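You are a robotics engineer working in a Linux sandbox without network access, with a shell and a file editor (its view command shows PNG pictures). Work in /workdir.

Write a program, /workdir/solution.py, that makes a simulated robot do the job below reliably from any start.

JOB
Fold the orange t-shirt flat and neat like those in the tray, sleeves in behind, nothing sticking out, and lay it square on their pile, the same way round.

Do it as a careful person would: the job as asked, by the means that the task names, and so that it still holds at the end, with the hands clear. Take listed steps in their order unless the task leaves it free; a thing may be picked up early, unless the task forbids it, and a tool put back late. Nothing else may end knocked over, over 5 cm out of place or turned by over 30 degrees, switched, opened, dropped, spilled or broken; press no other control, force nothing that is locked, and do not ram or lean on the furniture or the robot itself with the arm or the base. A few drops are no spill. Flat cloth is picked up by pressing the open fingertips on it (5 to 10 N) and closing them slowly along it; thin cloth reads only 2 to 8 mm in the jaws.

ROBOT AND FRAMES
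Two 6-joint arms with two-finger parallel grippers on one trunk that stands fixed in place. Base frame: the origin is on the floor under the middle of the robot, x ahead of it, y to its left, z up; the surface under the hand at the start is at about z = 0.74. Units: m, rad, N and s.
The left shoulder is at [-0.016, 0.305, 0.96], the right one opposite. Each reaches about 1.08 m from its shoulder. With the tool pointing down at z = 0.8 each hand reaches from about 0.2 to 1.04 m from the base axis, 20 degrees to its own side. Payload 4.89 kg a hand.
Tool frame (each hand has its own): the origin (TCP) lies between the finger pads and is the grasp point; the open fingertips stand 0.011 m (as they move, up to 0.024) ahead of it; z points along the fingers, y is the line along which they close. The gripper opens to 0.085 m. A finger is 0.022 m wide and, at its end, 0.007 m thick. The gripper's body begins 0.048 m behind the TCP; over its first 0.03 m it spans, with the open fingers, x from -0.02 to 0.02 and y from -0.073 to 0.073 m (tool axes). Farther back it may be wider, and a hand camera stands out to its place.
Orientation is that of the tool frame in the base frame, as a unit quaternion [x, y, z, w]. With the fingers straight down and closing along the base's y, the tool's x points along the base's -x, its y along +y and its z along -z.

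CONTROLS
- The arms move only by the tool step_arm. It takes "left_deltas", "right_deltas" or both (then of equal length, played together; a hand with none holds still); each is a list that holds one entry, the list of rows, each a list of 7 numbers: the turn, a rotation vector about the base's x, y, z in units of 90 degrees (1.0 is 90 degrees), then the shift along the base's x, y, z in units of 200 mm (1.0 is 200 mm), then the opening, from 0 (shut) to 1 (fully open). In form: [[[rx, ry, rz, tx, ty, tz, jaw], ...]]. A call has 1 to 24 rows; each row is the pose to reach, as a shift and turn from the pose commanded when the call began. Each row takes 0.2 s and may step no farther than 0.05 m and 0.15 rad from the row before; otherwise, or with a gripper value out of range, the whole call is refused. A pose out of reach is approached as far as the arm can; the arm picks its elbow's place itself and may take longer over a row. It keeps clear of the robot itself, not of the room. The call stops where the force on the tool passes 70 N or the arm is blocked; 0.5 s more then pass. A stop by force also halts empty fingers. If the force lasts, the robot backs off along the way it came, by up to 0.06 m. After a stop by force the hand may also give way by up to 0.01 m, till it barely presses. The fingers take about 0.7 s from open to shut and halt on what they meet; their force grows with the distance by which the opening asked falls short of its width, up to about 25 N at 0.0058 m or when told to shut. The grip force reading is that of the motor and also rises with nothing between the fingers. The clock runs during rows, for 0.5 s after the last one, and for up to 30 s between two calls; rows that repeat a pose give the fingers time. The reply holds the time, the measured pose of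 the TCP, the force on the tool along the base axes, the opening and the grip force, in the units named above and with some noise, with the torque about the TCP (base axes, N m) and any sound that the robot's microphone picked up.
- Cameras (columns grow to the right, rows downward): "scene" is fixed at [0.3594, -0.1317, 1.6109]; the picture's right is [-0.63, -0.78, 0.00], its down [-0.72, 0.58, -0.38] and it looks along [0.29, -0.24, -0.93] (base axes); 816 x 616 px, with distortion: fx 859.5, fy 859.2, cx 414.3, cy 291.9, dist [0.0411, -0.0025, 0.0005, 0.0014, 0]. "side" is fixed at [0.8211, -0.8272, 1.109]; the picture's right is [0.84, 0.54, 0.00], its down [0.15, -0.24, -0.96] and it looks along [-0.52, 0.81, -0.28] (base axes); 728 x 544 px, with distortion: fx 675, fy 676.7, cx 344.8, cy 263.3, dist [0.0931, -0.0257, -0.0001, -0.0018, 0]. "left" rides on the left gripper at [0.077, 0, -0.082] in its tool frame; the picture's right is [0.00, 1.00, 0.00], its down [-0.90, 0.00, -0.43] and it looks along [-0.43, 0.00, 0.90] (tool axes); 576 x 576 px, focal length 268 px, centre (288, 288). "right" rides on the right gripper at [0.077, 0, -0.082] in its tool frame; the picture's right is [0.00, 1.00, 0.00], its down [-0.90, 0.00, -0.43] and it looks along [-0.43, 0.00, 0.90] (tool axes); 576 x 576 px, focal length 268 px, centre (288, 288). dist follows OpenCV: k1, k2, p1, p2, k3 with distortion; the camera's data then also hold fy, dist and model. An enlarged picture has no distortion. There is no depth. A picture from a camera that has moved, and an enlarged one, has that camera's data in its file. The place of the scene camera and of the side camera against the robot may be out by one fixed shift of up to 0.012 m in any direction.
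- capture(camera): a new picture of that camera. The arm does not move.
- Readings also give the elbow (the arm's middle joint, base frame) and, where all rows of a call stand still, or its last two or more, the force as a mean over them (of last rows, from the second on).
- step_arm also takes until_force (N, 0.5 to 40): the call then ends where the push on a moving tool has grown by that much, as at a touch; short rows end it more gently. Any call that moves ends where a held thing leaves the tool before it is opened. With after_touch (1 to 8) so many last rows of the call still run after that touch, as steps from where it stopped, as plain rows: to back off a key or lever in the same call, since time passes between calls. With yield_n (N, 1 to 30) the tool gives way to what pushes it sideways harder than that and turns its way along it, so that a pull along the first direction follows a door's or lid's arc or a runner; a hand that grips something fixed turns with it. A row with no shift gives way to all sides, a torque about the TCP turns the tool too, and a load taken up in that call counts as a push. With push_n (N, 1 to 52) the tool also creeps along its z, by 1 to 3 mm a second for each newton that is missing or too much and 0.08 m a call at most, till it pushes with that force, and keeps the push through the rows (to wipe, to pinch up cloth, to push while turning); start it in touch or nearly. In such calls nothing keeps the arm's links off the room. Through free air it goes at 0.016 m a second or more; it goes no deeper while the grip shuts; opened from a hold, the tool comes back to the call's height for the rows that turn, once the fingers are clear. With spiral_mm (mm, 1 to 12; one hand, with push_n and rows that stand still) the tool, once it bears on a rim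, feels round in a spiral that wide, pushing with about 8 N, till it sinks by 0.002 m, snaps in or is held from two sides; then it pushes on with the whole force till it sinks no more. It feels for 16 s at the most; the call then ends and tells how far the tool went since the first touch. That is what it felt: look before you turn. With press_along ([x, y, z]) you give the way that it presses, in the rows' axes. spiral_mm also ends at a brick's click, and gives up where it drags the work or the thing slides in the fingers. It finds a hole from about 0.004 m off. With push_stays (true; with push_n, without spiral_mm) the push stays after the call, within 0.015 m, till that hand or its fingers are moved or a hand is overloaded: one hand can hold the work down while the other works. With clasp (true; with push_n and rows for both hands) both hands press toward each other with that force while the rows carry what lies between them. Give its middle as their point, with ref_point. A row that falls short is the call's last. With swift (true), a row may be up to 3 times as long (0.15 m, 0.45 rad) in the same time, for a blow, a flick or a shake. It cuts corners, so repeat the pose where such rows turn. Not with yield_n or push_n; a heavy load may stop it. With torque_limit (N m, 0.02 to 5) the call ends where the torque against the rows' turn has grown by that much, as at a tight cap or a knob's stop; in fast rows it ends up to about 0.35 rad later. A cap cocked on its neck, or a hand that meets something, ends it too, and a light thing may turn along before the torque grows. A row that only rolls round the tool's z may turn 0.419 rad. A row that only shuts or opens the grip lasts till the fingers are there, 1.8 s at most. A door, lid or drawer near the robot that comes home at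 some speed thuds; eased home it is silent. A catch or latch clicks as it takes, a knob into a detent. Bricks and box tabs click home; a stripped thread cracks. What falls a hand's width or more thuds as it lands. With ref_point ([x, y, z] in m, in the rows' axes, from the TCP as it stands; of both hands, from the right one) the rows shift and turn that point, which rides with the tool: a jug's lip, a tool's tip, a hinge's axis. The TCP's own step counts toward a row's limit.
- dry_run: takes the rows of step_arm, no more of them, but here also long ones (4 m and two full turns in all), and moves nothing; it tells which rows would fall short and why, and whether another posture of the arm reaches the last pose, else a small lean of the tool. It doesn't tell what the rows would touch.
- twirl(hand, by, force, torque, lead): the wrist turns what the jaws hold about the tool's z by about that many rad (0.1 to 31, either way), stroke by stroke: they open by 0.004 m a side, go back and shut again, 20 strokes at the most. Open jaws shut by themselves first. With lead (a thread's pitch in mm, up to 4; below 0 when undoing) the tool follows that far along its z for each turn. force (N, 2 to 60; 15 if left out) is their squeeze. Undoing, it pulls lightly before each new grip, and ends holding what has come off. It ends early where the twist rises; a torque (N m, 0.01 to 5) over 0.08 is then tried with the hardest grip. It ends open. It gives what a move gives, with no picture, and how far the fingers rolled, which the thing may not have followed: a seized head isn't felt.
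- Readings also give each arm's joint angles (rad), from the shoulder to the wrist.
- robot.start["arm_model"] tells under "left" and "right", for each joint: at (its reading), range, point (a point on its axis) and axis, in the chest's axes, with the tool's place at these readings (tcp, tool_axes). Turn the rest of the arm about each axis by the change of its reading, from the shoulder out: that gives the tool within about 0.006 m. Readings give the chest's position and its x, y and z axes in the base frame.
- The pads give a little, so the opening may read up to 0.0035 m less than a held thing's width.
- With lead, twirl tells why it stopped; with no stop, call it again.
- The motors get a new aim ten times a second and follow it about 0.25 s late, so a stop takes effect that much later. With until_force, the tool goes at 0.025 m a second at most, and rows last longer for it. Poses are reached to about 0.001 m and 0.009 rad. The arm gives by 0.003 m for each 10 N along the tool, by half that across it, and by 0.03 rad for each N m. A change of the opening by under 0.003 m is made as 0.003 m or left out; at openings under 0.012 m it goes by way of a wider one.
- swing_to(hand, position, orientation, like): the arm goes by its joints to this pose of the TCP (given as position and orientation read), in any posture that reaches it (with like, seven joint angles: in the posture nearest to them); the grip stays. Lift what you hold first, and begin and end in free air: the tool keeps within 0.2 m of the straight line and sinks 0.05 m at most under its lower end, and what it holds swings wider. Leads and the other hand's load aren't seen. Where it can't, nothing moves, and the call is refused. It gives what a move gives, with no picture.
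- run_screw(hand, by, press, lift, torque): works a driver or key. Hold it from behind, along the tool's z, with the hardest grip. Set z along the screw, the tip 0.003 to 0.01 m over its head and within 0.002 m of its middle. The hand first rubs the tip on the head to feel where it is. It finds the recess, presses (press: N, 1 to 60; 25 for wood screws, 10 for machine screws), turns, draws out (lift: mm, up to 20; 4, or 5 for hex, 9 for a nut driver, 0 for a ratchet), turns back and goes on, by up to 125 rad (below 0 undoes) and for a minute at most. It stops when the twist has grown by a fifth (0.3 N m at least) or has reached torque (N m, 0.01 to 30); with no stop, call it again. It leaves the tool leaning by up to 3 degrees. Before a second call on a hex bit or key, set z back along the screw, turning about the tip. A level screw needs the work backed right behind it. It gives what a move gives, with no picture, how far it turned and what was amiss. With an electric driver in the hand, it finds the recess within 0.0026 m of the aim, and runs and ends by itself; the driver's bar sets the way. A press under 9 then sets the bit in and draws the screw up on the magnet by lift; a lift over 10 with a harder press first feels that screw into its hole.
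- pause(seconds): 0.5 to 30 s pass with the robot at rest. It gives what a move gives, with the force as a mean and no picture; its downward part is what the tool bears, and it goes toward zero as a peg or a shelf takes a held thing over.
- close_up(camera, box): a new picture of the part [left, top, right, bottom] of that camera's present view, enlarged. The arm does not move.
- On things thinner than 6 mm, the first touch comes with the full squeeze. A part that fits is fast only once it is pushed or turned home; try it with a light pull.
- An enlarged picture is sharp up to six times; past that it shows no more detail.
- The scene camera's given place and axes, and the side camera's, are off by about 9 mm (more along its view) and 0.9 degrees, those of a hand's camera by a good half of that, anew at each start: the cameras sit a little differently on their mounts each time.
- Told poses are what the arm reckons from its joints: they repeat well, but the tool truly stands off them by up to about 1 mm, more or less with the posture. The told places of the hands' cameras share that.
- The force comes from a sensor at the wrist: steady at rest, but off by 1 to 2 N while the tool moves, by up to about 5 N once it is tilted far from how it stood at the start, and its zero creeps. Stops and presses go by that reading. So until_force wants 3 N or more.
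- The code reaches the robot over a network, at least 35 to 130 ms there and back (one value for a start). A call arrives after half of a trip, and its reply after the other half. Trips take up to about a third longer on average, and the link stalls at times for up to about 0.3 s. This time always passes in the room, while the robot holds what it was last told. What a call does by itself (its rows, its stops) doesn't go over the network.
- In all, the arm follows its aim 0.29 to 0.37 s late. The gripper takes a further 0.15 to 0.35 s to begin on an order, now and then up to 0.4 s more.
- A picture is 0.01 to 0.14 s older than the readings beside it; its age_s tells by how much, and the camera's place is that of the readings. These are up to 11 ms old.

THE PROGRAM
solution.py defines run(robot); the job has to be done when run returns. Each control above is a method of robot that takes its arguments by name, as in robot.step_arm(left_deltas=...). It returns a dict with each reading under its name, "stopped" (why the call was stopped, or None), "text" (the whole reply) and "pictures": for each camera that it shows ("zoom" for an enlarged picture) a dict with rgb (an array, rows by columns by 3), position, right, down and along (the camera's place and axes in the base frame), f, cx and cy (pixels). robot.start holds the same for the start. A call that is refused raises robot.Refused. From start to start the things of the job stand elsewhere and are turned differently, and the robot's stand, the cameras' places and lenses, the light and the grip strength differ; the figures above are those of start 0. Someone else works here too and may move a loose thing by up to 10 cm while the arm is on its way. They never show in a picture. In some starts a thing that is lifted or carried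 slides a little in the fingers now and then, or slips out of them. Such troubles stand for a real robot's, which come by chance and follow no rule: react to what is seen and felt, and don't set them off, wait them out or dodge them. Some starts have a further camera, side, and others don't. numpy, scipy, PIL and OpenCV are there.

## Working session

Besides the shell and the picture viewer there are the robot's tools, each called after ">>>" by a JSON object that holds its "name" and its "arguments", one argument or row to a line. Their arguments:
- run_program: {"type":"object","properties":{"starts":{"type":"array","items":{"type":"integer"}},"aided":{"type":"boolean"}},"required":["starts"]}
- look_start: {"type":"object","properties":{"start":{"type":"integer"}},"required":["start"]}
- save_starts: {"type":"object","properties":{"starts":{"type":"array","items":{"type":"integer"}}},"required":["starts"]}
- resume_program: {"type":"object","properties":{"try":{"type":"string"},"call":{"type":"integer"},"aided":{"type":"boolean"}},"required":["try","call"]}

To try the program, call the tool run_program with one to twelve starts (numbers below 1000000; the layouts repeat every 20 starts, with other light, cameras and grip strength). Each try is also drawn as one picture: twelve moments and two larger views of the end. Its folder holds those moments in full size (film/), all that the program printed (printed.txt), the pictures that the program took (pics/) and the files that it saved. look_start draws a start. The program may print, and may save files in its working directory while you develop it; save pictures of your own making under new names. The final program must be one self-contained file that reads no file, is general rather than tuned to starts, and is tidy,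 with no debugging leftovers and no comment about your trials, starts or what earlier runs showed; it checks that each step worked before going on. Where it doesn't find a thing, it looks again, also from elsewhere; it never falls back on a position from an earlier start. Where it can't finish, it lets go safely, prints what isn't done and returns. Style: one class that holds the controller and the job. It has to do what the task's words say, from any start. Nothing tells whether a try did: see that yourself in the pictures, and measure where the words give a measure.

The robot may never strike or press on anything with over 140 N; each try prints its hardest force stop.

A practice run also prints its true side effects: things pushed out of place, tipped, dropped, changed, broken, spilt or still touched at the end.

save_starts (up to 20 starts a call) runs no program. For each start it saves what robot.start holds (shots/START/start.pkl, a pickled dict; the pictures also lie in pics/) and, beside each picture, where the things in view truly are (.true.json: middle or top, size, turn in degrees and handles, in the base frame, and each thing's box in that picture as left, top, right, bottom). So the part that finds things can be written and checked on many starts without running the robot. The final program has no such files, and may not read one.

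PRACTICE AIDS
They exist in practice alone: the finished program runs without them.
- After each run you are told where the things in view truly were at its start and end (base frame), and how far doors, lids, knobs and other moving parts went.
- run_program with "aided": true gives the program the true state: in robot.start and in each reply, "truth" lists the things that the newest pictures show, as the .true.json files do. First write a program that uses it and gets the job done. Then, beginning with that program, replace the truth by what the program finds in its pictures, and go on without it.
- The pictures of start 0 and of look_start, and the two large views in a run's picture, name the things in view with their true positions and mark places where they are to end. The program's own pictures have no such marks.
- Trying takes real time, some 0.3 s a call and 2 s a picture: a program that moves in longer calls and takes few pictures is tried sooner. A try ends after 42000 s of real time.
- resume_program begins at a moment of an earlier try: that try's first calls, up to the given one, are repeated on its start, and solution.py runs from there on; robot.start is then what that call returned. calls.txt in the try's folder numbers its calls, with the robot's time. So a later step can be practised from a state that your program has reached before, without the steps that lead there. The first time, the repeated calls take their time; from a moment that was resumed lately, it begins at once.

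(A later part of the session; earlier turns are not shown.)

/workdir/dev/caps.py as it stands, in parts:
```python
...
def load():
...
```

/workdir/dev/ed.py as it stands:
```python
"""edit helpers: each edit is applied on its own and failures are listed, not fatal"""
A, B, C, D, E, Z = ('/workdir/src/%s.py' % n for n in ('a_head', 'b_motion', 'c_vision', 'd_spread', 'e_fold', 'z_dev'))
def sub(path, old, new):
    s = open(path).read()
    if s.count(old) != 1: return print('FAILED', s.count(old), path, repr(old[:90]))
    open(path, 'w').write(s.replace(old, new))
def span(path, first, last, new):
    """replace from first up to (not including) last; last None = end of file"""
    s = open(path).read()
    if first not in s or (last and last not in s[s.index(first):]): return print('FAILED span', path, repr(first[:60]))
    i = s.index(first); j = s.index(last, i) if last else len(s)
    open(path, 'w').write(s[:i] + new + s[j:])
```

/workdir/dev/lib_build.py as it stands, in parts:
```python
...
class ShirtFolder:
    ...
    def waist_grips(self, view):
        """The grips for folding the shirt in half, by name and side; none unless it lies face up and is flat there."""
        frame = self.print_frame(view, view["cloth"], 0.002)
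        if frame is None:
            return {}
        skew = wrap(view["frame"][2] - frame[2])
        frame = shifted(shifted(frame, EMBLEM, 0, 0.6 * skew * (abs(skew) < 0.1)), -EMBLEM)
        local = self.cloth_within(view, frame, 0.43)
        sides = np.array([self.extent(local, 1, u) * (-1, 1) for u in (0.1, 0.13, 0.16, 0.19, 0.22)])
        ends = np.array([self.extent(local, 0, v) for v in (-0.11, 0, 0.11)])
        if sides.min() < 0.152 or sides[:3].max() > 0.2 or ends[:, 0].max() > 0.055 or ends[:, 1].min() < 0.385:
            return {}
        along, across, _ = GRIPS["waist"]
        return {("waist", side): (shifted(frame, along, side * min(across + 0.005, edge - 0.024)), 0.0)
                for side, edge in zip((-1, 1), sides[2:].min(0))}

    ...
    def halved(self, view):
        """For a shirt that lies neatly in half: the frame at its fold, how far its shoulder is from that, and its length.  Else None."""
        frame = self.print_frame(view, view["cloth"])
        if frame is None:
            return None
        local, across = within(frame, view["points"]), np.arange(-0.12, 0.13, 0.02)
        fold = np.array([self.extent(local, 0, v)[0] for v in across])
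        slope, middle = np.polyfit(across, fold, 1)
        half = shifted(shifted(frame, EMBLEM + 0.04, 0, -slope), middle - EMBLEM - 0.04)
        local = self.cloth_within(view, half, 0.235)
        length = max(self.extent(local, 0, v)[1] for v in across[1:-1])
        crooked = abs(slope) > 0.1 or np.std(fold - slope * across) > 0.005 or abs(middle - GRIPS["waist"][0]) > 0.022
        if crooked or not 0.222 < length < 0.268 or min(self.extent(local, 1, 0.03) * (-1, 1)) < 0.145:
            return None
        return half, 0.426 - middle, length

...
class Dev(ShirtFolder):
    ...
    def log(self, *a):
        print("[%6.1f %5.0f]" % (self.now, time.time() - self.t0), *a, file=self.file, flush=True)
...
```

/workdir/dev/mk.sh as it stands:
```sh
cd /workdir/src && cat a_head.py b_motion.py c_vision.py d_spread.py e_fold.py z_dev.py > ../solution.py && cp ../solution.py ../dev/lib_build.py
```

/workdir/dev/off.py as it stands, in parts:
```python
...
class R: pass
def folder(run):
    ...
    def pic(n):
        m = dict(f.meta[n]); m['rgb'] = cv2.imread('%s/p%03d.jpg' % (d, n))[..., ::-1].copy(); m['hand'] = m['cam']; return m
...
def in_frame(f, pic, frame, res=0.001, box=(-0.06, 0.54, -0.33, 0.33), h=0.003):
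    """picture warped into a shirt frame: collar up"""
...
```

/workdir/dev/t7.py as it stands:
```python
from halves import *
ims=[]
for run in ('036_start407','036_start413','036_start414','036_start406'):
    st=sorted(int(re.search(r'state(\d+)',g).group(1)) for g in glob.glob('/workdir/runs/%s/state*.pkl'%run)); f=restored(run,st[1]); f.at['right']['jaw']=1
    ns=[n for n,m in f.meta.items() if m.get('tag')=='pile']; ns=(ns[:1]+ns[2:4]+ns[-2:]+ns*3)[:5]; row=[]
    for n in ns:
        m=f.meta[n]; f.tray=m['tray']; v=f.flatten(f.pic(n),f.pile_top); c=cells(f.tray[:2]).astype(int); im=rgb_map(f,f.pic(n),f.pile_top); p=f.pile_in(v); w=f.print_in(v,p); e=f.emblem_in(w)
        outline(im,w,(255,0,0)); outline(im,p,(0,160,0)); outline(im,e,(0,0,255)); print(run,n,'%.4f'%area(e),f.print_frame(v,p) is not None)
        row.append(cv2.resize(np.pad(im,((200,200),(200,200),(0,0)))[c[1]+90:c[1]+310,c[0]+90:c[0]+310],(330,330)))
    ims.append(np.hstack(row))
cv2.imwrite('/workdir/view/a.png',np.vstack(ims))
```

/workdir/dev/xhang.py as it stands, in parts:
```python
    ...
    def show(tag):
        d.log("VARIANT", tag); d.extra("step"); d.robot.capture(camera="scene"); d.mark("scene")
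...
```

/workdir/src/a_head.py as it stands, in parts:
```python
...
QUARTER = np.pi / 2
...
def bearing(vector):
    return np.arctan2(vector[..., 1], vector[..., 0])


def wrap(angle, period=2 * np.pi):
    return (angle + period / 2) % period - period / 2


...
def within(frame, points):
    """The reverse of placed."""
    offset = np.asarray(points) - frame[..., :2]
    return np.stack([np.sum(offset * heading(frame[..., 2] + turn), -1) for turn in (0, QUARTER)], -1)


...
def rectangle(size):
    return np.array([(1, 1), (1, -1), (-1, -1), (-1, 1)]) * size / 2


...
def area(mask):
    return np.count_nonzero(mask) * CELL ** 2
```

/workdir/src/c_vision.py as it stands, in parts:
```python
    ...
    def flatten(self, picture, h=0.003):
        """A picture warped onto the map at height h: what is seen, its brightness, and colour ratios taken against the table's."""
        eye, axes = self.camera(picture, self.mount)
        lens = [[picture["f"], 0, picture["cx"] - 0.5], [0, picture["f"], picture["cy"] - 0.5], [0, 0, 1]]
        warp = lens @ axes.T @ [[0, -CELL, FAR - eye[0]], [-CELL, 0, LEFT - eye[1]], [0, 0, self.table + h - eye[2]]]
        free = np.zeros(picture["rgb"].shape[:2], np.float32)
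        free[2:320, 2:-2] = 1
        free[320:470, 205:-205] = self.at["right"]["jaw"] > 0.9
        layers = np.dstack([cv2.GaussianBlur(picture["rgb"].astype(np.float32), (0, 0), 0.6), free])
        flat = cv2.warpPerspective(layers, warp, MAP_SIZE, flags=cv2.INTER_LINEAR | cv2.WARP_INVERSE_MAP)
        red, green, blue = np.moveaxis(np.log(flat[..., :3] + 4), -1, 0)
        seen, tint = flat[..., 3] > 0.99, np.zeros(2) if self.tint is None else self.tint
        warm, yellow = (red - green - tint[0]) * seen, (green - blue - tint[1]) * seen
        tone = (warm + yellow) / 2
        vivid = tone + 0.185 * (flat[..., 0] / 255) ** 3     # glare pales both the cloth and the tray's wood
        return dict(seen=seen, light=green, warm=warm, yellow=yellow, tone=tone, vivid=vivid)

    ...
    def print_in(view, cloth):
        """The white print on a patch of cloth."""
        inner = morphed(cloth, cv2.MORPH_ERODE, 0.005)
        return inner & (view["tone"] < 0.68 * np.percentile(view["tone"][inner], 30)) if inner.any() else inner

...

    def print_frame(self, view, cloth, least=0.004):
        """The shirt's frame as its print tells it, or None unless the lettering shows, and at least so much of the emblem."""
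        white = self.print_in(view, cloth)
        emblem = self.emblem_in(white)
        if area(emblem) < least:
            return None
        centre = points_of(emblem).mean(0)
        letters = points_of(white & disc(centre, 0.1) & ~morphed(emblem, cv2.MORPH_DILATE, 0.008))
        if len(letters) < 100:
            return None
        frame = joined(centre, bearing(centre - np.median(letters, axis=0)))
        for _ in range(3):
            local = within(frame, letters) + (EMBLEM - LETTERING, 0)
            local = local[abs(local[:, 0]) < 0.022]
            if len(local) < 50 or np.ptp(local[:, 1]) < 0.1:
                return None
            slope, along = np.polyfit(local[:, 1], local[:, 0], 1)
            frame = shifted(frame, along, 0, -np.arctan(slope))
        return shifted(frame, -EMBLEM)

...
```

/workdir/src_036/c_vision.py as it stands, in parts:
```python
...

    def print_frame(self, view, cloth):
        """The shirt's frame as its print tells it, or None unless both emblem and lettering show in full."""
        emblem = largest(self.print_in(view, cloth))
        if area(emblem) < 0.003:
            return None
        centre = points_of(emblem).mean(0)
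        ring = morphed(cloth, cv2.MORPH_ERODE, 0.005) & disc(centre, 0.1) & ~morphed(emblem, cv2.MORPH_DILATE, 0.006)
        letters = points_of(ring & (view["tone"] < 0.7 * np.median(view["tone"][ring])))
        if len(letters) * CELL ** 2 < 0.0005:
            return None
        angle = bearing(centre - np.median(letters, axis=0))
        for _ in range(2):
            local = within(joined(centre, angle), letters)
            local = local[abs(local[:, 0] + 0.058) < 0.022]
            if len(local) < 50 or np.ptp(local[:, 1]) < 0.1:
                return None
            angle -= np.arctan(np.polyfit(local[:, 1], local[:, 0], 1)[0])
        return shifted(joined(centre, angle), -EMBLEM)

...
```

View /workdir/view/a.png

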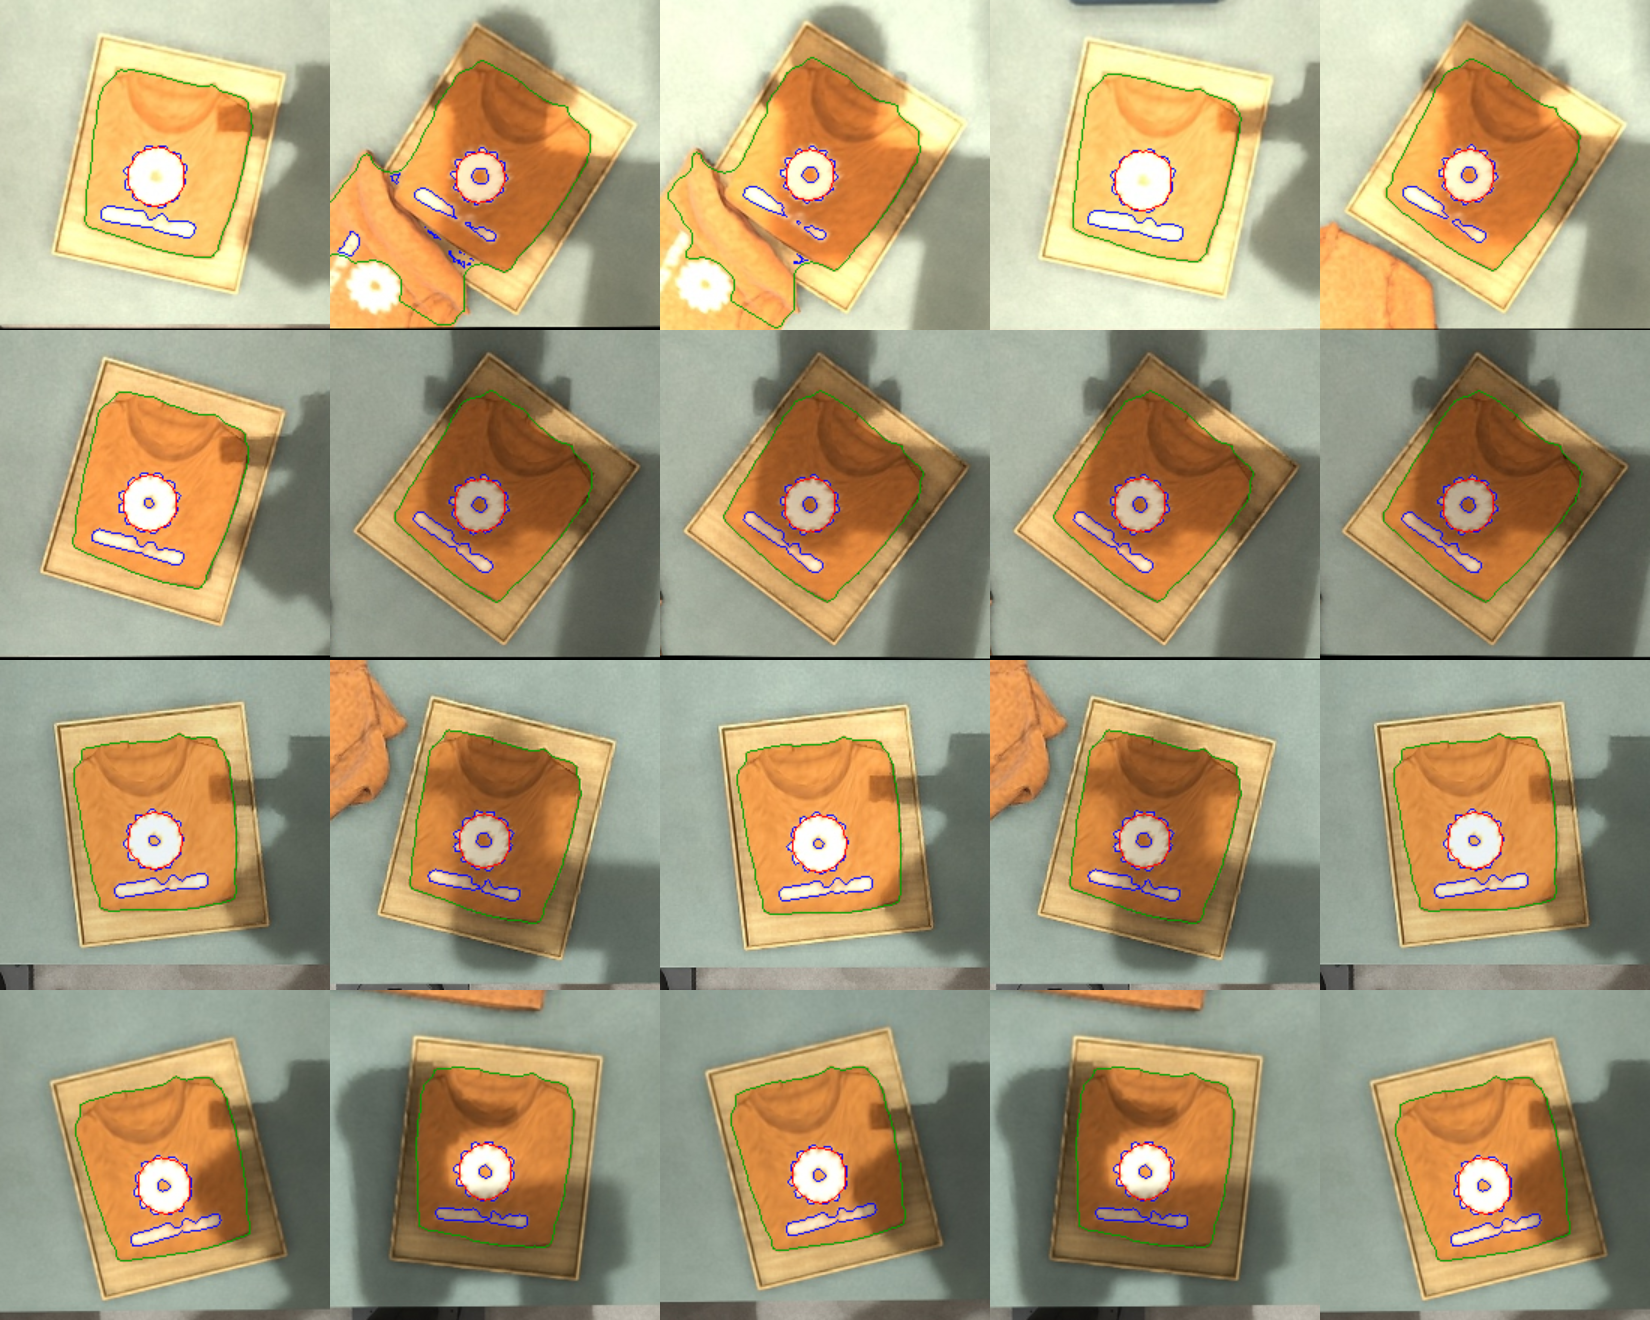

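```bash
cd /workdir && cat > /tmp/e.py <<'EOF'
from ed import *
sub(C, '''return inner & (view["tone"] < 0.68 * np.percentile(view["tone"][inner], 30)) if inner.any() else inner''', '''return inner & (view["vivid"] < 0.72 * np.percentile(view["vivid"][inner], 30)) if inner.any() else inner''')
sub(C, '''    def print_frame(self, view, cloth, least=0.004):
        """The shirt's frame as its print tells it, or None unless the lettering shows, and at least so much of the emblem."""''', '''    def print_frame(self, view, cloth):
        """The shirt's frame as its print tells it, or None unless the lettering and half of the emblem show."""''')
sub(C, 'if area(emblem) < least:', 'if area(emblem) < 0.002:')
sub(E, 'self.print_frame(view, view["cloth"], 0.002)', 'self.print_frame(view, view["cloth"])')
sub(C, 'yellow=yellow, tone=tone, vivid=vivid)', 'yellow=yellow, vivid=vivid)')
sub(C, '''        tone = (warm + yellow) / 2
        vivid = tone + 0.185''', '''        vivid = (warm + yellow) / 2 + 0.185''')
EOF
PYTHONPATH=dev:$PYTHONPATH python3 /tmp/e.py; sh dev/mk.sh; grep -n '"tone"\|"orange"' src/*.py; PYTHONPATH=dev:$PYTHONPATH python3 dev/t7.py | awk '{printf "%s %s %s|", $2,$3,$4}'; echo; PYTHONPATH=dev:$PYTHONPATH python3 dev/halves.py $(ls runs | grep ^036) 2>&1 | cut -c1-75; grep -h NEAT runs/036_start401/log.txt | tail -1; for r in runs/036_*; do grep -h NEAT $r/log.txt | tail -1 | grep -o "NEAT.*\] {\|'size': [^]]*\]\|'top_z': [0-9.]*" | tr '\n' ' '; echo; done
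```

```text
15 0.0048 True|115 0.0039 True|123 0.0036 True|181 0.0048 True|184 0.0039 True|15 0.0043 True|91 0.0040 True|100 0.0041 True|100 0.0041 True|102 0.0040 True|15 0.0044 True|67 0.0041 True|64 0.0044 True|67 0.0041 True|15 0.0044 True|15 0.0042 True|83 0.0040 True|80 0.0041 True|83 0.0040 True|15 0.0042 True|
400 55 OK  slope -0.03 std 0.0005 mid 0.239 len 0.245 sides [-0.177  0.182]
400 81 OK  slope 0.01 std 0.0009 mid 0.231 len 0.247 sides [-0.175  0.182] 
400 155 OK  slope 0.01 std 0.0008 mid 0.235 len 0.250 sides [-0.174  0.184]
400 179 OK  slope 0.01 std 0.0011 mid 0.231 len 0.249 sides [-0.173  0.186]
401 63 OK  slope -0.02 std 0.0006 mid 0.232 len 0.253 sides [-0.183  0.175]
403 71 OK  slope -0.01 std 0.0005 mid 0.233 len 0.243 sides [-0.182  0.179]
405 104 OK  slope -0.04 std 0.0016 mid 0.230 len 0.252 sides [-0.179  0.183
406 79 OK  slope 0.01 std 0.0005 mid 0.237 len 0.251 sides [-0.173  0.184] 
407 87 OK  slope -0.04 std 0.0004 mid 0.220 len 0.264 sides [-0.179  0.186]
407 103 OK  slope -0.02 std 0.0006 mid 0.222 len 0.260 sides [-0.182  0.183
407 179 OK  slope -0.01 std 0.0007 mid 0.223 len 0.256 sides [-0.176  0.188
409 71 OK  slope 0.03 std 0.0007 mid 0.242 len 0.245 sides [-0.185  0.187] 
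410 63 OK  slope -0.05 std 0.0018 mid 0.242 len 0.251 sides [-0.209  0.191]
410 89 OK  slope -0.00 std 0.0016 mid 0.218 len 0.266 sides [-0.176  0.186]
410 202 OK  slope -0.01 std 0.0004 mid 0.235 len 0.251 sides [-0.182  0.183
413 87 OK  slope 0.02 std 0.0010 mid 0.235 len 0.251 sides [-0.185  0.182] 
414 63 OK  slope -0.03 std 0.0007 mid 0.233 len 0.249 sides [-0.18   0.189]
416 73 OK  slope -0.04 std 0.0008 mid 0.236 len 0.250 sides [-0.176  0.183]
418 63 OK  slope 0.01 std 0.0005 mid 0.238 len 0.244 sides [-0.188  0.181] 
418 137 OK  slope -0.01 std 0.0007 mid 0.231 len 0.253 sides [-0.184  0.168
[ 448.4  3110] NEAT [0.27 0.28 0.15 0.58 0.54] {'name': 'orange t-shirt', 'centre': [0.428, -0.677, 0.799], 'corners': [[0.57, -0.737, 0.795], [0.509, -0.547, 0.808], [0.288, -0.623, 0.804], [0.338, -0.78, 0.806]], 'top_z': 0.823, 'own_corners': [[0.526, -0.615, 0.788], [0.52, -0.66, 0.788], [0.43, -0.627, 0.787], [0.461, -0.68, 0.796]], 'lies_open': 0.28, 'neck': [0.554, -0.646, 0.787]}

NEAT [0.27 0.28 0.15 0.58 0.54] { 'top_z': 0.823 
NEAT [0.08 0.84 0.   0.58 0.24] { 'top_z': 0.82 
NEAT [0.03 0.36 0.04 0.42 0.67] { 'top_z': 0.819 
NEAT [0.27 0.21 0.14 0.49 0.93] { 'top_z': 0.822 
NEAT [inf] { 'top_z': 0.828 
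NEAT [0.21 0.2  0.16 0.51 0.25] { 'top_z': 0.825 

NEAT [0.03 0.16 0.21 0.55 0.47] { 'top_z': 0.823 
NEAT [0.1  0.55 0.23 0.41 0.51] { 'top_z': 0.827 
NEAT [0.25 0.41 0.06 0.71 0.4 ] { 'top_z': 0.836 
NEAT [0.06 0.38 0.11 0.57 0.57] { 'top_z': 0.828 
```

```bash
cd /workdir && cat > dev/truths.py <<'EOF'
"""true packet against the true pile: python3 dev/truths.py runs"""
from why import *
for run in sys.argv[1:]:
    f=folder(run); ms=[m for m in f.meta.values() if m.get('tag')=='final' and m['truth'].get('orange t-shirt')]
    if not ms: print(run,'-'); continue
    m=ms[-1]; s=m['truth']['orange t-shirt']; t=next((q['truth']['folded club shirt'] for q in ms[::-1] if 'folded club shirt' in q['truth']),None)
    fr=m['frame'] if t is None else np.array([*t['centre'][:2],m['frame'][2]+wrap(np.radians(t['yaw'])-m['frame'][2],QUARTER)])
    c=within(fr,np.array(s['corners'])[:,:2]); c=c[np.argsort(bearing(c))]; mm=lambda a:np.round(np.array(a)*1000).astype(int).tolist()
    print(run[9:],'*' if t is None else ' ','corners',mm(c),'z',mm(np.array(s['corners'])[:,2]-.786),'centre',mm(within(fr,s['centre'][:2])),'neck',mm(within(fr,s['neck'][:2])),'top',s['top_z'],'open',s['lies_open'])
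print(t)
EOF
PYTHONPATH=dev:$PYTHONPATH python3 dev/truths.py $(ls runs | grep ^036); python3 - <<'EOF'
import json,glob
for f in glob.glob('/workdir/shots/0/pics/*scene*.true.json'):
    for t in json.load(open(f))['things']: print(t)
    print({k:v for k,v in json.load(open(f)).items() if k!='things'})
EOF
```

```text
036_start400 -
{'name': 'orange t-shirt', 'centre': [0.561, -0.43, 0.775], 'corners': [[0.669, -0.498, 0.744], [0.589, -0.33, 0.746], [0.464, -0.364, 0.75], [0.523, -0.515, 0.75]], 'top_z': 0.868, 'own_corners': [[0.642, -0.435, 0.742], [0.566, -0.453, 0.741], [0.544, -0.332, 0.741], [0.622, -0.503, 0.743]], 'lies_open': 0.17, 'neck': [0.47, -0.377, 0.741], 'box': [406, 192, 581, 407]}
{'name': 'wash tub', 'centre': [0.868, -0.115, 0.782], 'size': [0.23, 0.3, 0.085], 'yaw': -90.0, 'tilt': 0, 'foot_top_z': [0.74, 0.825], 'box': [-24, 89, 248, 374]}
{'time_s': 0.0}Traceback (most recent call last):
  File "/workdir/dev/truths.py", line 7, in <module>
    fr=m['frame'] if t is None else np.array([*t['centre'][:2],m['frame'][2]+wrap(np.radians(t['yaw'])-m['frame'][2],QUARTER)])
                                                               ~^^^^^^^^^
KeyError: 'frame'
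```

```bash
cd /workdir && sed -i "s/if m.get('tag')=='final' and m\['truth'\]/if m.get('tag')=='final' and 'frame' in m and m['truth']/" dev/truths.py && PYTHONPATH=dev:$PYTHONPATH python3 dev/truths.py $(ls runs | grep ^036)
```

```text
036_start400 -
401   corners [[-121, -74], [114, -97], [107, 102], [-126, 90]] z [9, 22, 18, 20] centre [-6, 0] neck [123, -5] top 0.823 open 0.28
403   corners [[-109, -104], [127, -98], [133, 92], [-99, 96]] z [5, 4, 25, 14] centre [7, -4] neck [126, -6] top 0.82 open 0.28
405   corners [[-129, -96], [106, -107], [106, 101], [-120, 92]] z [6, 13, 22, 23] centre [-9, -2] neck [118, -9] top 0.819 open 0.28
406   corners [[-109, -108], [100, -106], [115, 92], [-122, 94]] z [8, 12, 15, 19] centre [-10, -3] neck [115, 4] top 0.822 open 0.29
407   corners [[-121, -95], [104, -106], [119, 95], [-115, 99]] z [21, 20, 23, 13] centre [-9, -3] neck [119, -14] top 0.828 open 0.29
409   corners [[-119, -88], [122, -95], [129, 89], [-108, 98]] z [3, 11, 32, 26] centre [-6, -2] neck [112, -5] top 0.825 open 0.28
036_start410 -
413   corners [[-124, -94], [108, -93], [111, 93], [-119, 92]] z [15, 18, 19, 10] centre [-8, 0] neck [120, -14] top 0.823 open 0.28
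414   corners [[-106, -93], [106, -103], [111, 95], [-111, 96]] z [15, 8, 21, 25] centre [-7, -5] neck [117, -1] top 0.827 open 0.28
416   corners [[-103, -93], [122, -89], [107, 96], [-112, 91]] z [2, 27, 20, 27] centre [0, -4] neck [132, -9] top 0.836 open 0.27
418   corners [[-97, -91], [113, -98], [107, 102], [-111, 99]] z [12, 24, 24, 7] centre [-3, -3] neck [124, -10] top 0.828 open 0.28
{'name': 'folded club shirt', 'centre': [0.542, -0.766, 0.776], 'size': [0.215, 0.244, 0.021], 'yaw': -96.0, 'tilt': 0, 'foot_top_z': [0.766, 0.786]}
```

```bash
cd /workdir && python3 dev/finals.py view/a.png $(ls runs | grep ^036)
```

```text
(no output)
```

View /workdir/view/a.png

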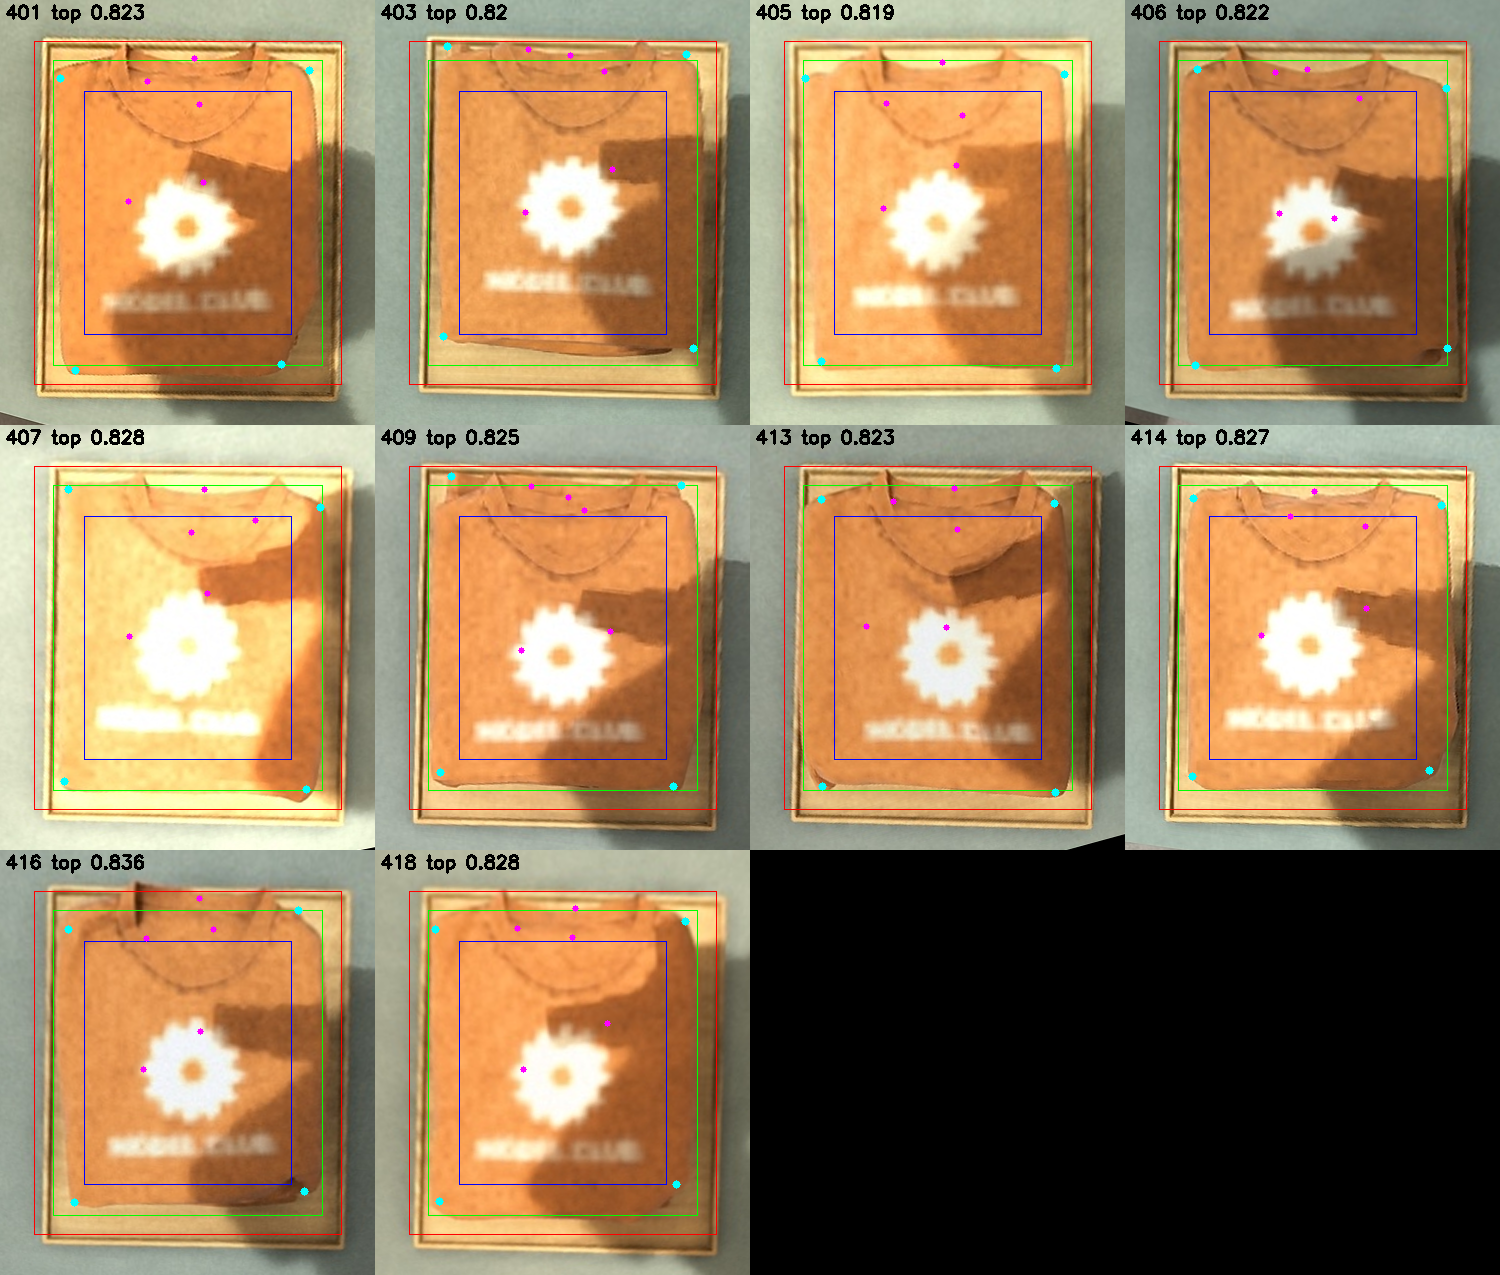

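```bash
cd /workdir && cat > dev/t7.py <<'EOF'
from why import *
ims=[]
for run in ('036_start401','036_start409'):
    f=folder(run); m=next(m for m in f.meta.values() if m.get('tag')=='pile'); t=m['truth']['folded club shirt']
    fr=np.array([*t['centre'][:2],m['frame'][2]+wrap(np.radians(t['yaw'])-m['frame'][2],QUARTER)]); print(within(fr,m['frame'][:2]),m['frame'][2]-fr[2])
    for n in (9,10):
        im,to=in_frame(f,f.pic(n),fr,0.0005,(-.15,.15,-.13,.13),0.043); cv2.polylines(im,[to(rectangle(np.array([.244,.215])))],True,(0,255,0),1); ims.append(im)
cv2.imwrite('/workdir/view/a.png',np.hstack(ims))
EOF
PYTHONPATH=dev:$PYTHONPATH python3 dev/t7.py
```

```text
[-0.00229848  0.00016273] -0.019424850431573493
[-0.00286396 -0.0006106 ] -0.03192966805024455
```

View /workdir/view/a.png

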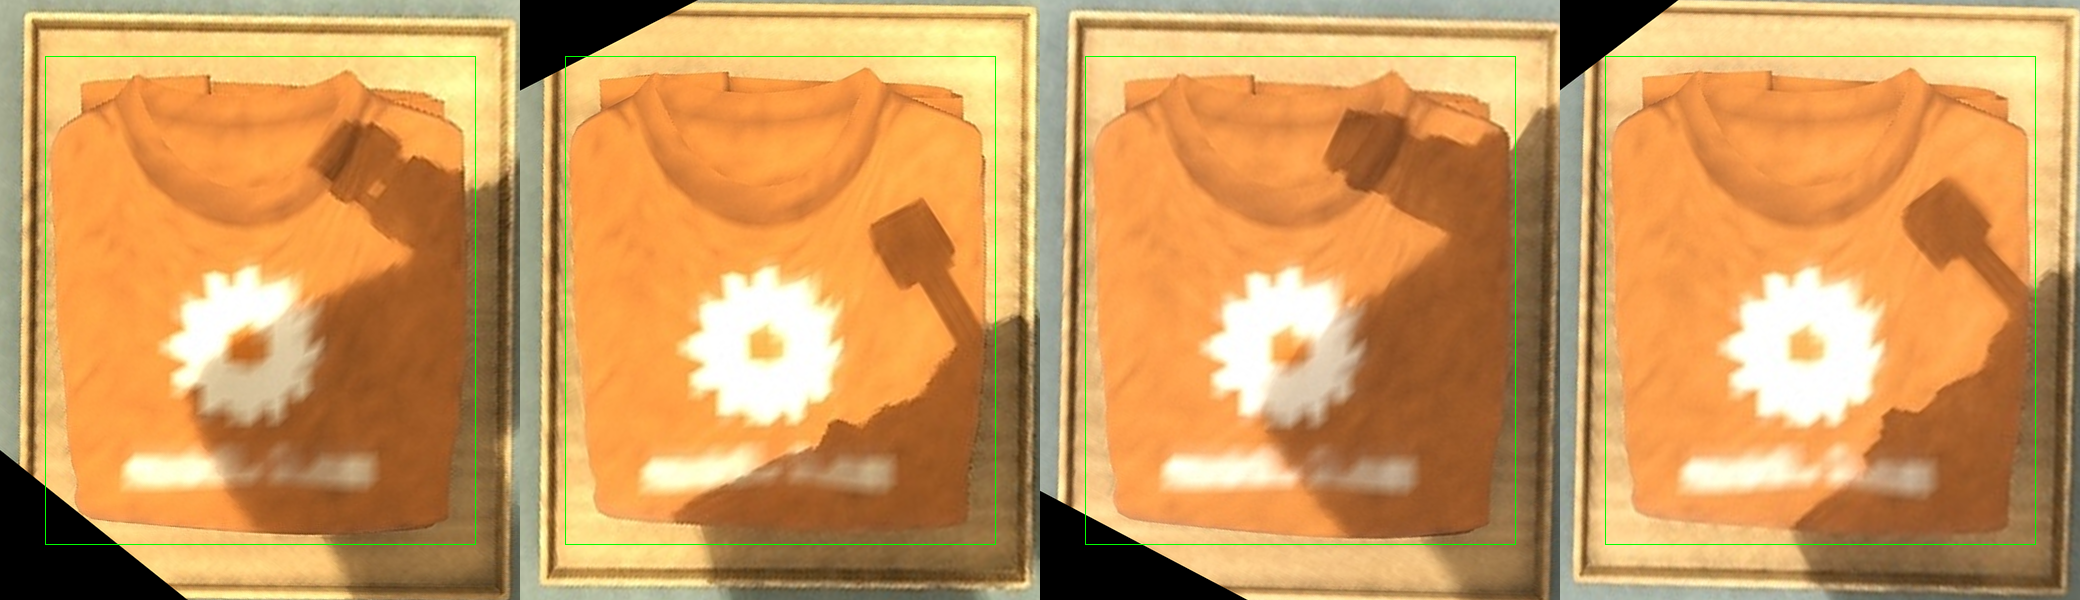

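```bash
cd /workdir && cat dev/sides.py; python3 dev/sides.py final $(ls runs | grep ^036)
```

```text
"""side views of the packet: python3 dev/sides.py tag,tag runs.."""
import cv2,numpy as np,pickle,sys
ims=[]
for r in sys.argv[2:]:
    m=pickle.load(open('/workdir/runs/%s/meta.pkl'%r,'rb'))['meta']
    for x in [x for x in m if x.get('tag') in sys.argv[1].split(',') and x['cam']=='side' and 'orange t-shirt' in x['truth']]:
        c=np.array(x['truth']['orange t-shirt']['centre'])-x['position']; z=c@x['along']; u=int(x['cx']+x['f']*(c@x['right'])/z); v=int(x['cy']+x['f']*(c@x['down'])/z)
        im=cv2.imread('/workdir/runs/%s/p%03d.jpg'%(r,x['n'])); w=int(.2*x['f']/z); im=cv2.copyMakeBorder(im,600,600,600,600,0)[600+v-w//2:600+v+w//2,600+u-w:600+u+w]
        im=cv2.resize(im,(520,260),interpolation=cv2.INTER_CUBIC); cv2.putText(im,'%s %s'%(r,x['truth']['orange t-shirt']['top_z']),(5,20),0,.6,(255,255,255),2); ims.append(im)
while len(ims)%3: ims.append(ims[0]*0)
cv2.imwrite('/workdir/view/a.png',np.vstack([np.hstack(ims[i:i+3]) for i in range(0,len(ims),3)])); print(len(ims))Traceback (most recent call last):
  File "/workdir/dev/sides.py", line 9, in <module>
    im=cv2.resize(im,(520,260),interpolation=cv2.INTER_CUBIC); cv2.putText(im,'%s %s'%(r,x['truth']['orange t-shirt']['top_z']),(5,20),0,.6,(255,255,255),2); ims.append(im)
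cv2.error: OpenCV(4.12.0) /io/opencv/modules/imgproc/src/resize.cpp:4208: error: (-215:Assertion failed) !ssize.empty() in function 'resize'
```

View /workdir/view/a.png

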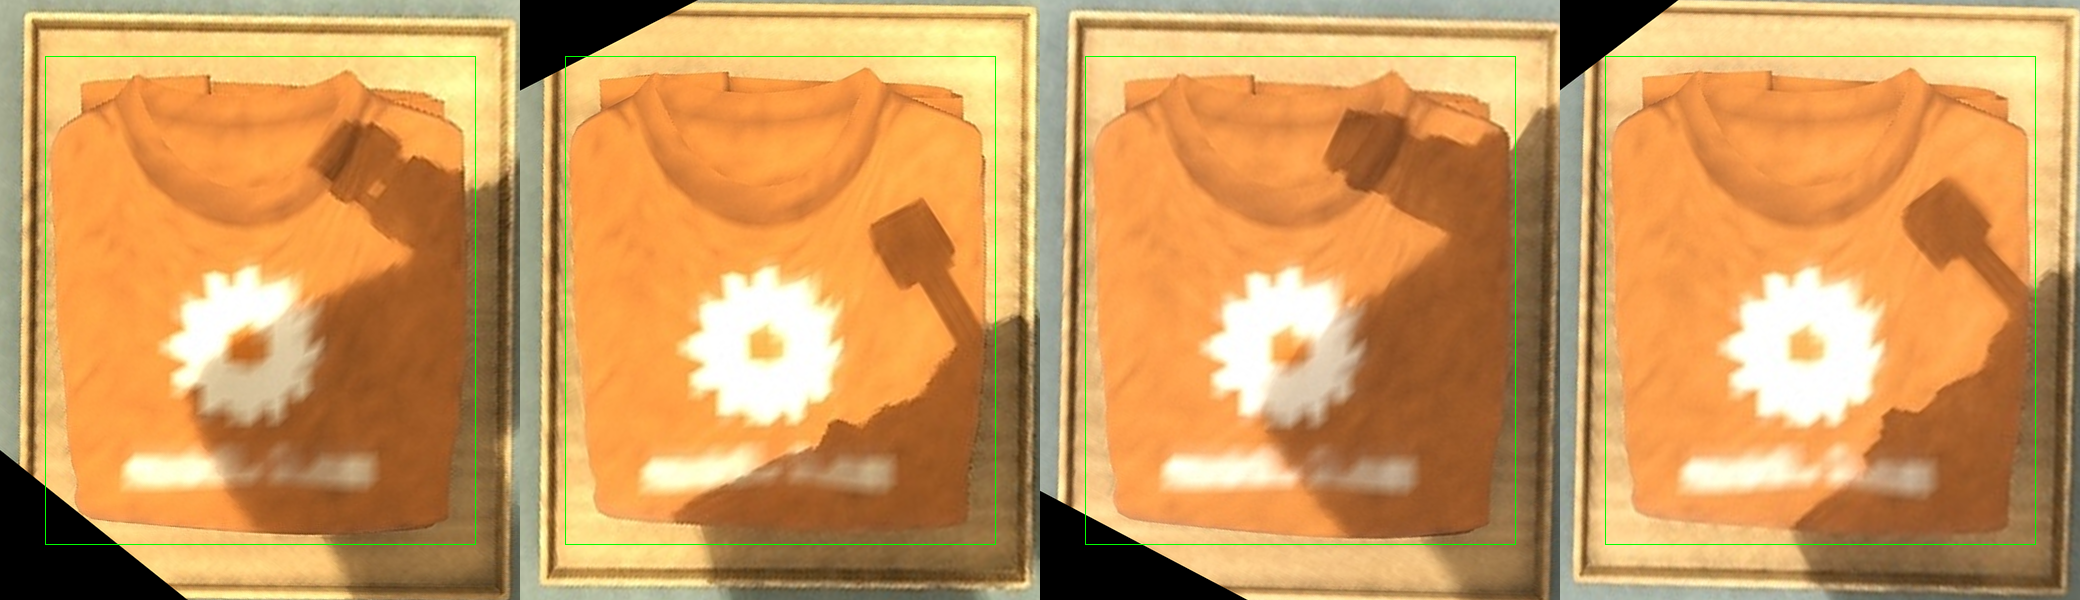

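```bash
cd /workdir && cat > dev/lows.py <<'EOF'
"""the last low pictures of the packets: python3 dev/lows.py runs"""
import cv2,numpy as np,pickle,sys
ims=[]
for r in sys.argv[1:]:
    m=[x for x in pickle.load(open('/workdir/runs/%s/meta.pkl'%r,'rb'))['meta'] if x.get('tag')=='final' and x['cam']=='right']
    if m:
        im=cv2.imread('/workdir/runs/%s/p%03d.jpg'%(r,m[-1]['n']))[20:380,80:500]; cv2.putText(im,r[9:],(5,20),0,.6,(255,255,255),2); ims.append(im)
while len(ims)%4: ims.append(ims[0]*0)
cv2.imwrite('/workdir/view/a.png',np.vstack([np.hstack(ims[i:i+4]) for i in range(0,len(ims),4)]))
EOF
python3 dev/lows.py $(ls runs | grep ^036)
```

```text
(no output)
```

View /workdir/view/a.png

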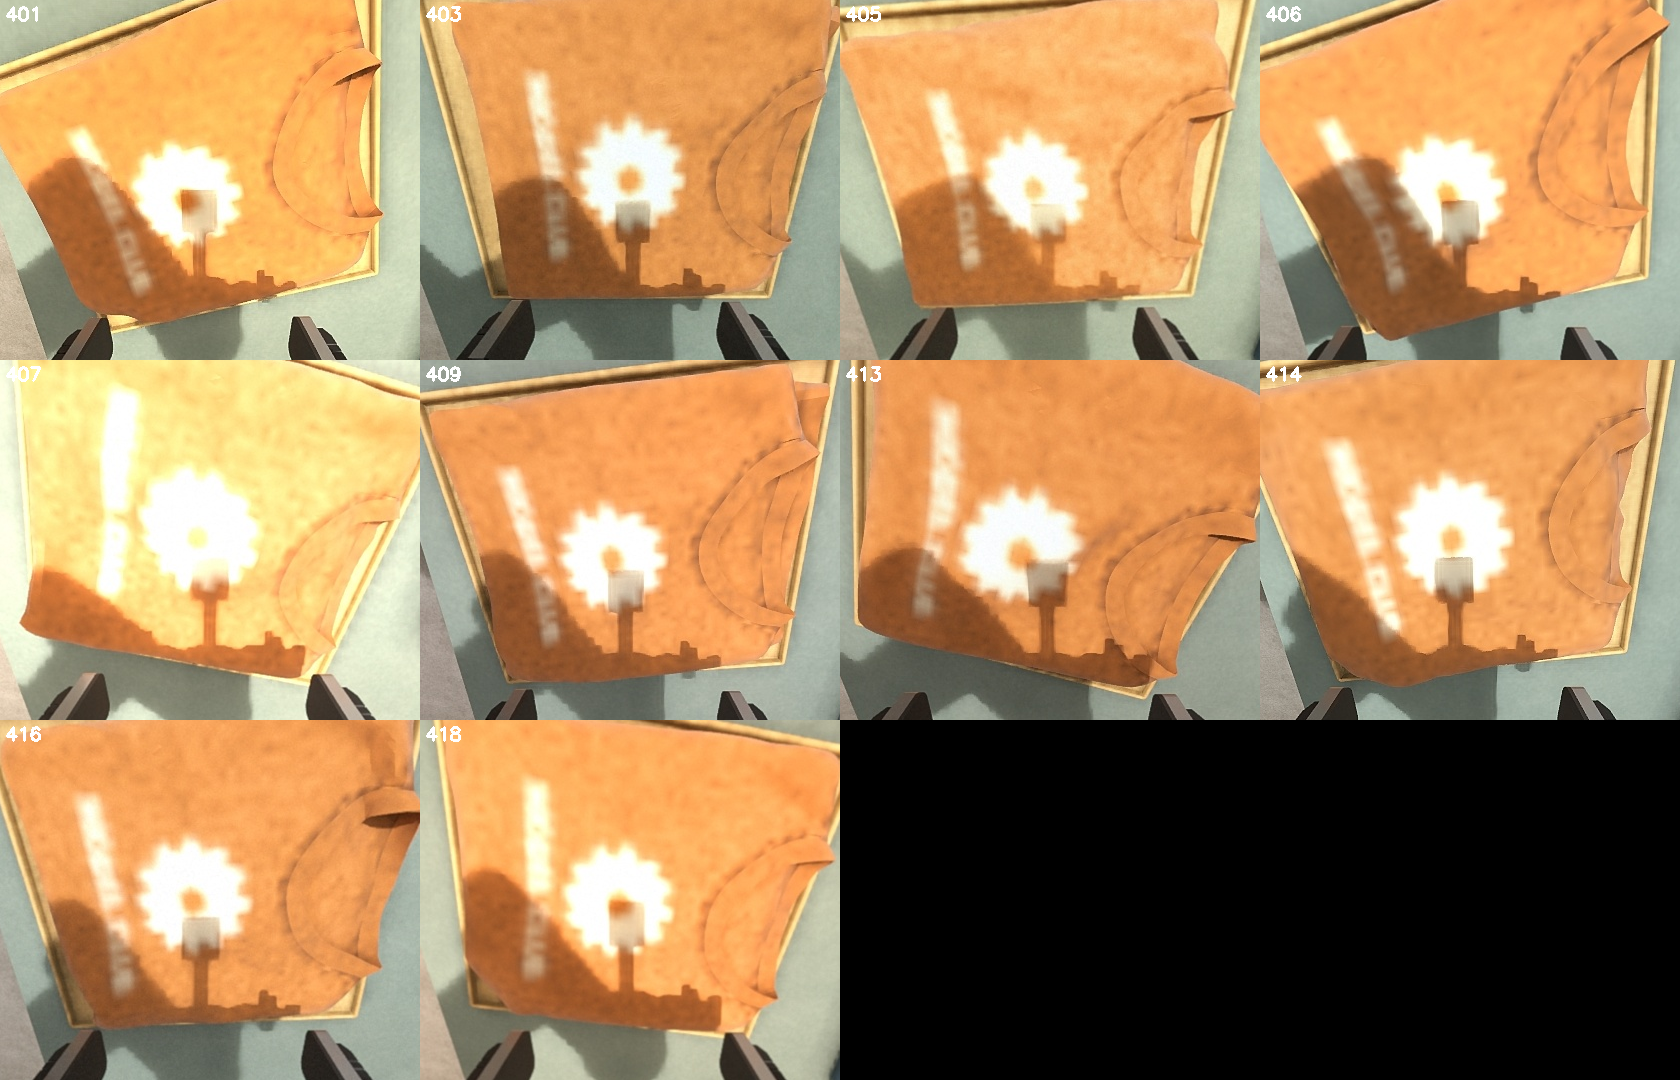

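```bash
cd /workdir && cat > dev/widths.py <<'EOF'
"""pinch widths by kind: python3 dev/widths.py runs"""
import re,sys,collections
out=collections.defaultdict(list)
for r in sys.argv[1:]:
    for part in open('/workdir/runs/%s/log.txt'%r).read().split('ADVANCE')[1:]:
        k=re.search(r'CHOSE (.*?) cost|OPEN|STACK',part); p=re.findall(r'push_n.*',part)
        if k and p and k.group(0)!='OPEN': out[k.group(1) or 'STACK'].append(r[-3:]+':'+'/'.join('%.1f'%(1000*float(w)) for w in re.findall(r' w([\d.]+)',p[-1]))+'!'*('TROUBLE' in part))
for k,v in out.items(): print(k,' '.join(v))
EOF
python3 dev/widths.py $(ls runs | grep ^036); grep -h TROUBLE runs/036*/log.txt | cut -c16- | sort | uniq -c
```

```text
hem and hem 400:3.5/3.5 400:2.9/3.8 403:3.1/3.1 405:6.1/6.4 406:3.6/3.2 407:3.2/3.6 409:4.4/5.7 410:4.6/3.8 410:5.9/3.2 413:2.5/3.2 413:3.2/3.5 418:2.9/6.7
waist and waist 400:3.5/3.5 400:3.5/3.8 400:2.9/3.5 400:3.5/3.2 401:2.9/6.8 403:3.1/3.6 405:6.7/4.1 406:4.1/4.1 407:3.6/3.6 407:3.6/5.2 407:4.4/3.6 409:3.6/3.1 410:4.6/3.5 410:7.7/6.3 410:6.6/3.2 413:3.5/3.5 414:3.5/3.2 416:3.7/3.1 418:3.5/7.0 418:3.2/3.8
shoulder and shoulder 400:3.2/3.2 400:3.2/3.8 401:4.4/4.0 407:3.2/3.6 407:4.4/4.0 410:6.3/5.9 410:6.6/8.0 413:3.2/3.2
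cuff and cuff 400:3.8/3.5 400:4.8/8.3 400:4.5/3.5 400:3.5/5.1 400:7.7/3.8 400:3.5/6.7! 403:4.5/4.5 405:6.7/3.5 405:5.5/4.9 407:3.6/4.4 407:4.0/2.8 407:3.6/3.6 409:4.4/3.6 410:3.5/3.8 413:4.7/3.5 414:4.5/4.0 418:3.5/3.5
cuff and hem 400:2.9/3.8 400:2.9/3.8 401:4.0/6.0 403:7.6/3.6 405:6.4/4.1 405:4.1/3.5 406:4.1/3.6 406:4.1/6.0 407:4.4/4.8 407:4.4/2.8 407:4.0/3.2 407:4.0/4.4 409:4.4/4.7 410:5.3/4.9 410:3.5/3.8 410:2.8/3.5 410:4.9/2.8 413:6.5/2.7 416:4.4/6.8 418:2.9/6.4
STACK 401:5.6/6.8 403:3.9/5.9 405:6.1/6.4 406:5.6/6.4 407:4.4/6.0 409:5.7/6.8 413:2.7/4.5! 413:5.3/7.3 414:5.5/6.5 416:5.4/7.1 418:2.9/7.0! 418:4.5/6.4
hem and shoulder 406:3.2/3.2 416:4.1/3.7 418:1.9/3.8
      1 TROUBLE a move was stopped: stopped in row 4 (left hand): the held thing left the tool; the commanded pose is now the measured one
      1 TROUBLE a move was stopped: stopped in row 4 (right hand): the held thing left the tool; the commanded pose is now the measured one
      1 TROUBLE a move was stopped: stopped in row 6 (left hand): the held thing left the tool; the commanded pose is now the measured one
      1 TROUBLE an arm fell short of its aim
      8 TROUBLE the arms have no room for the next move
      1 TROUBLE the halved shirt has been disturbed
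      2 TROUBLE the left hand holds too little cloth
```

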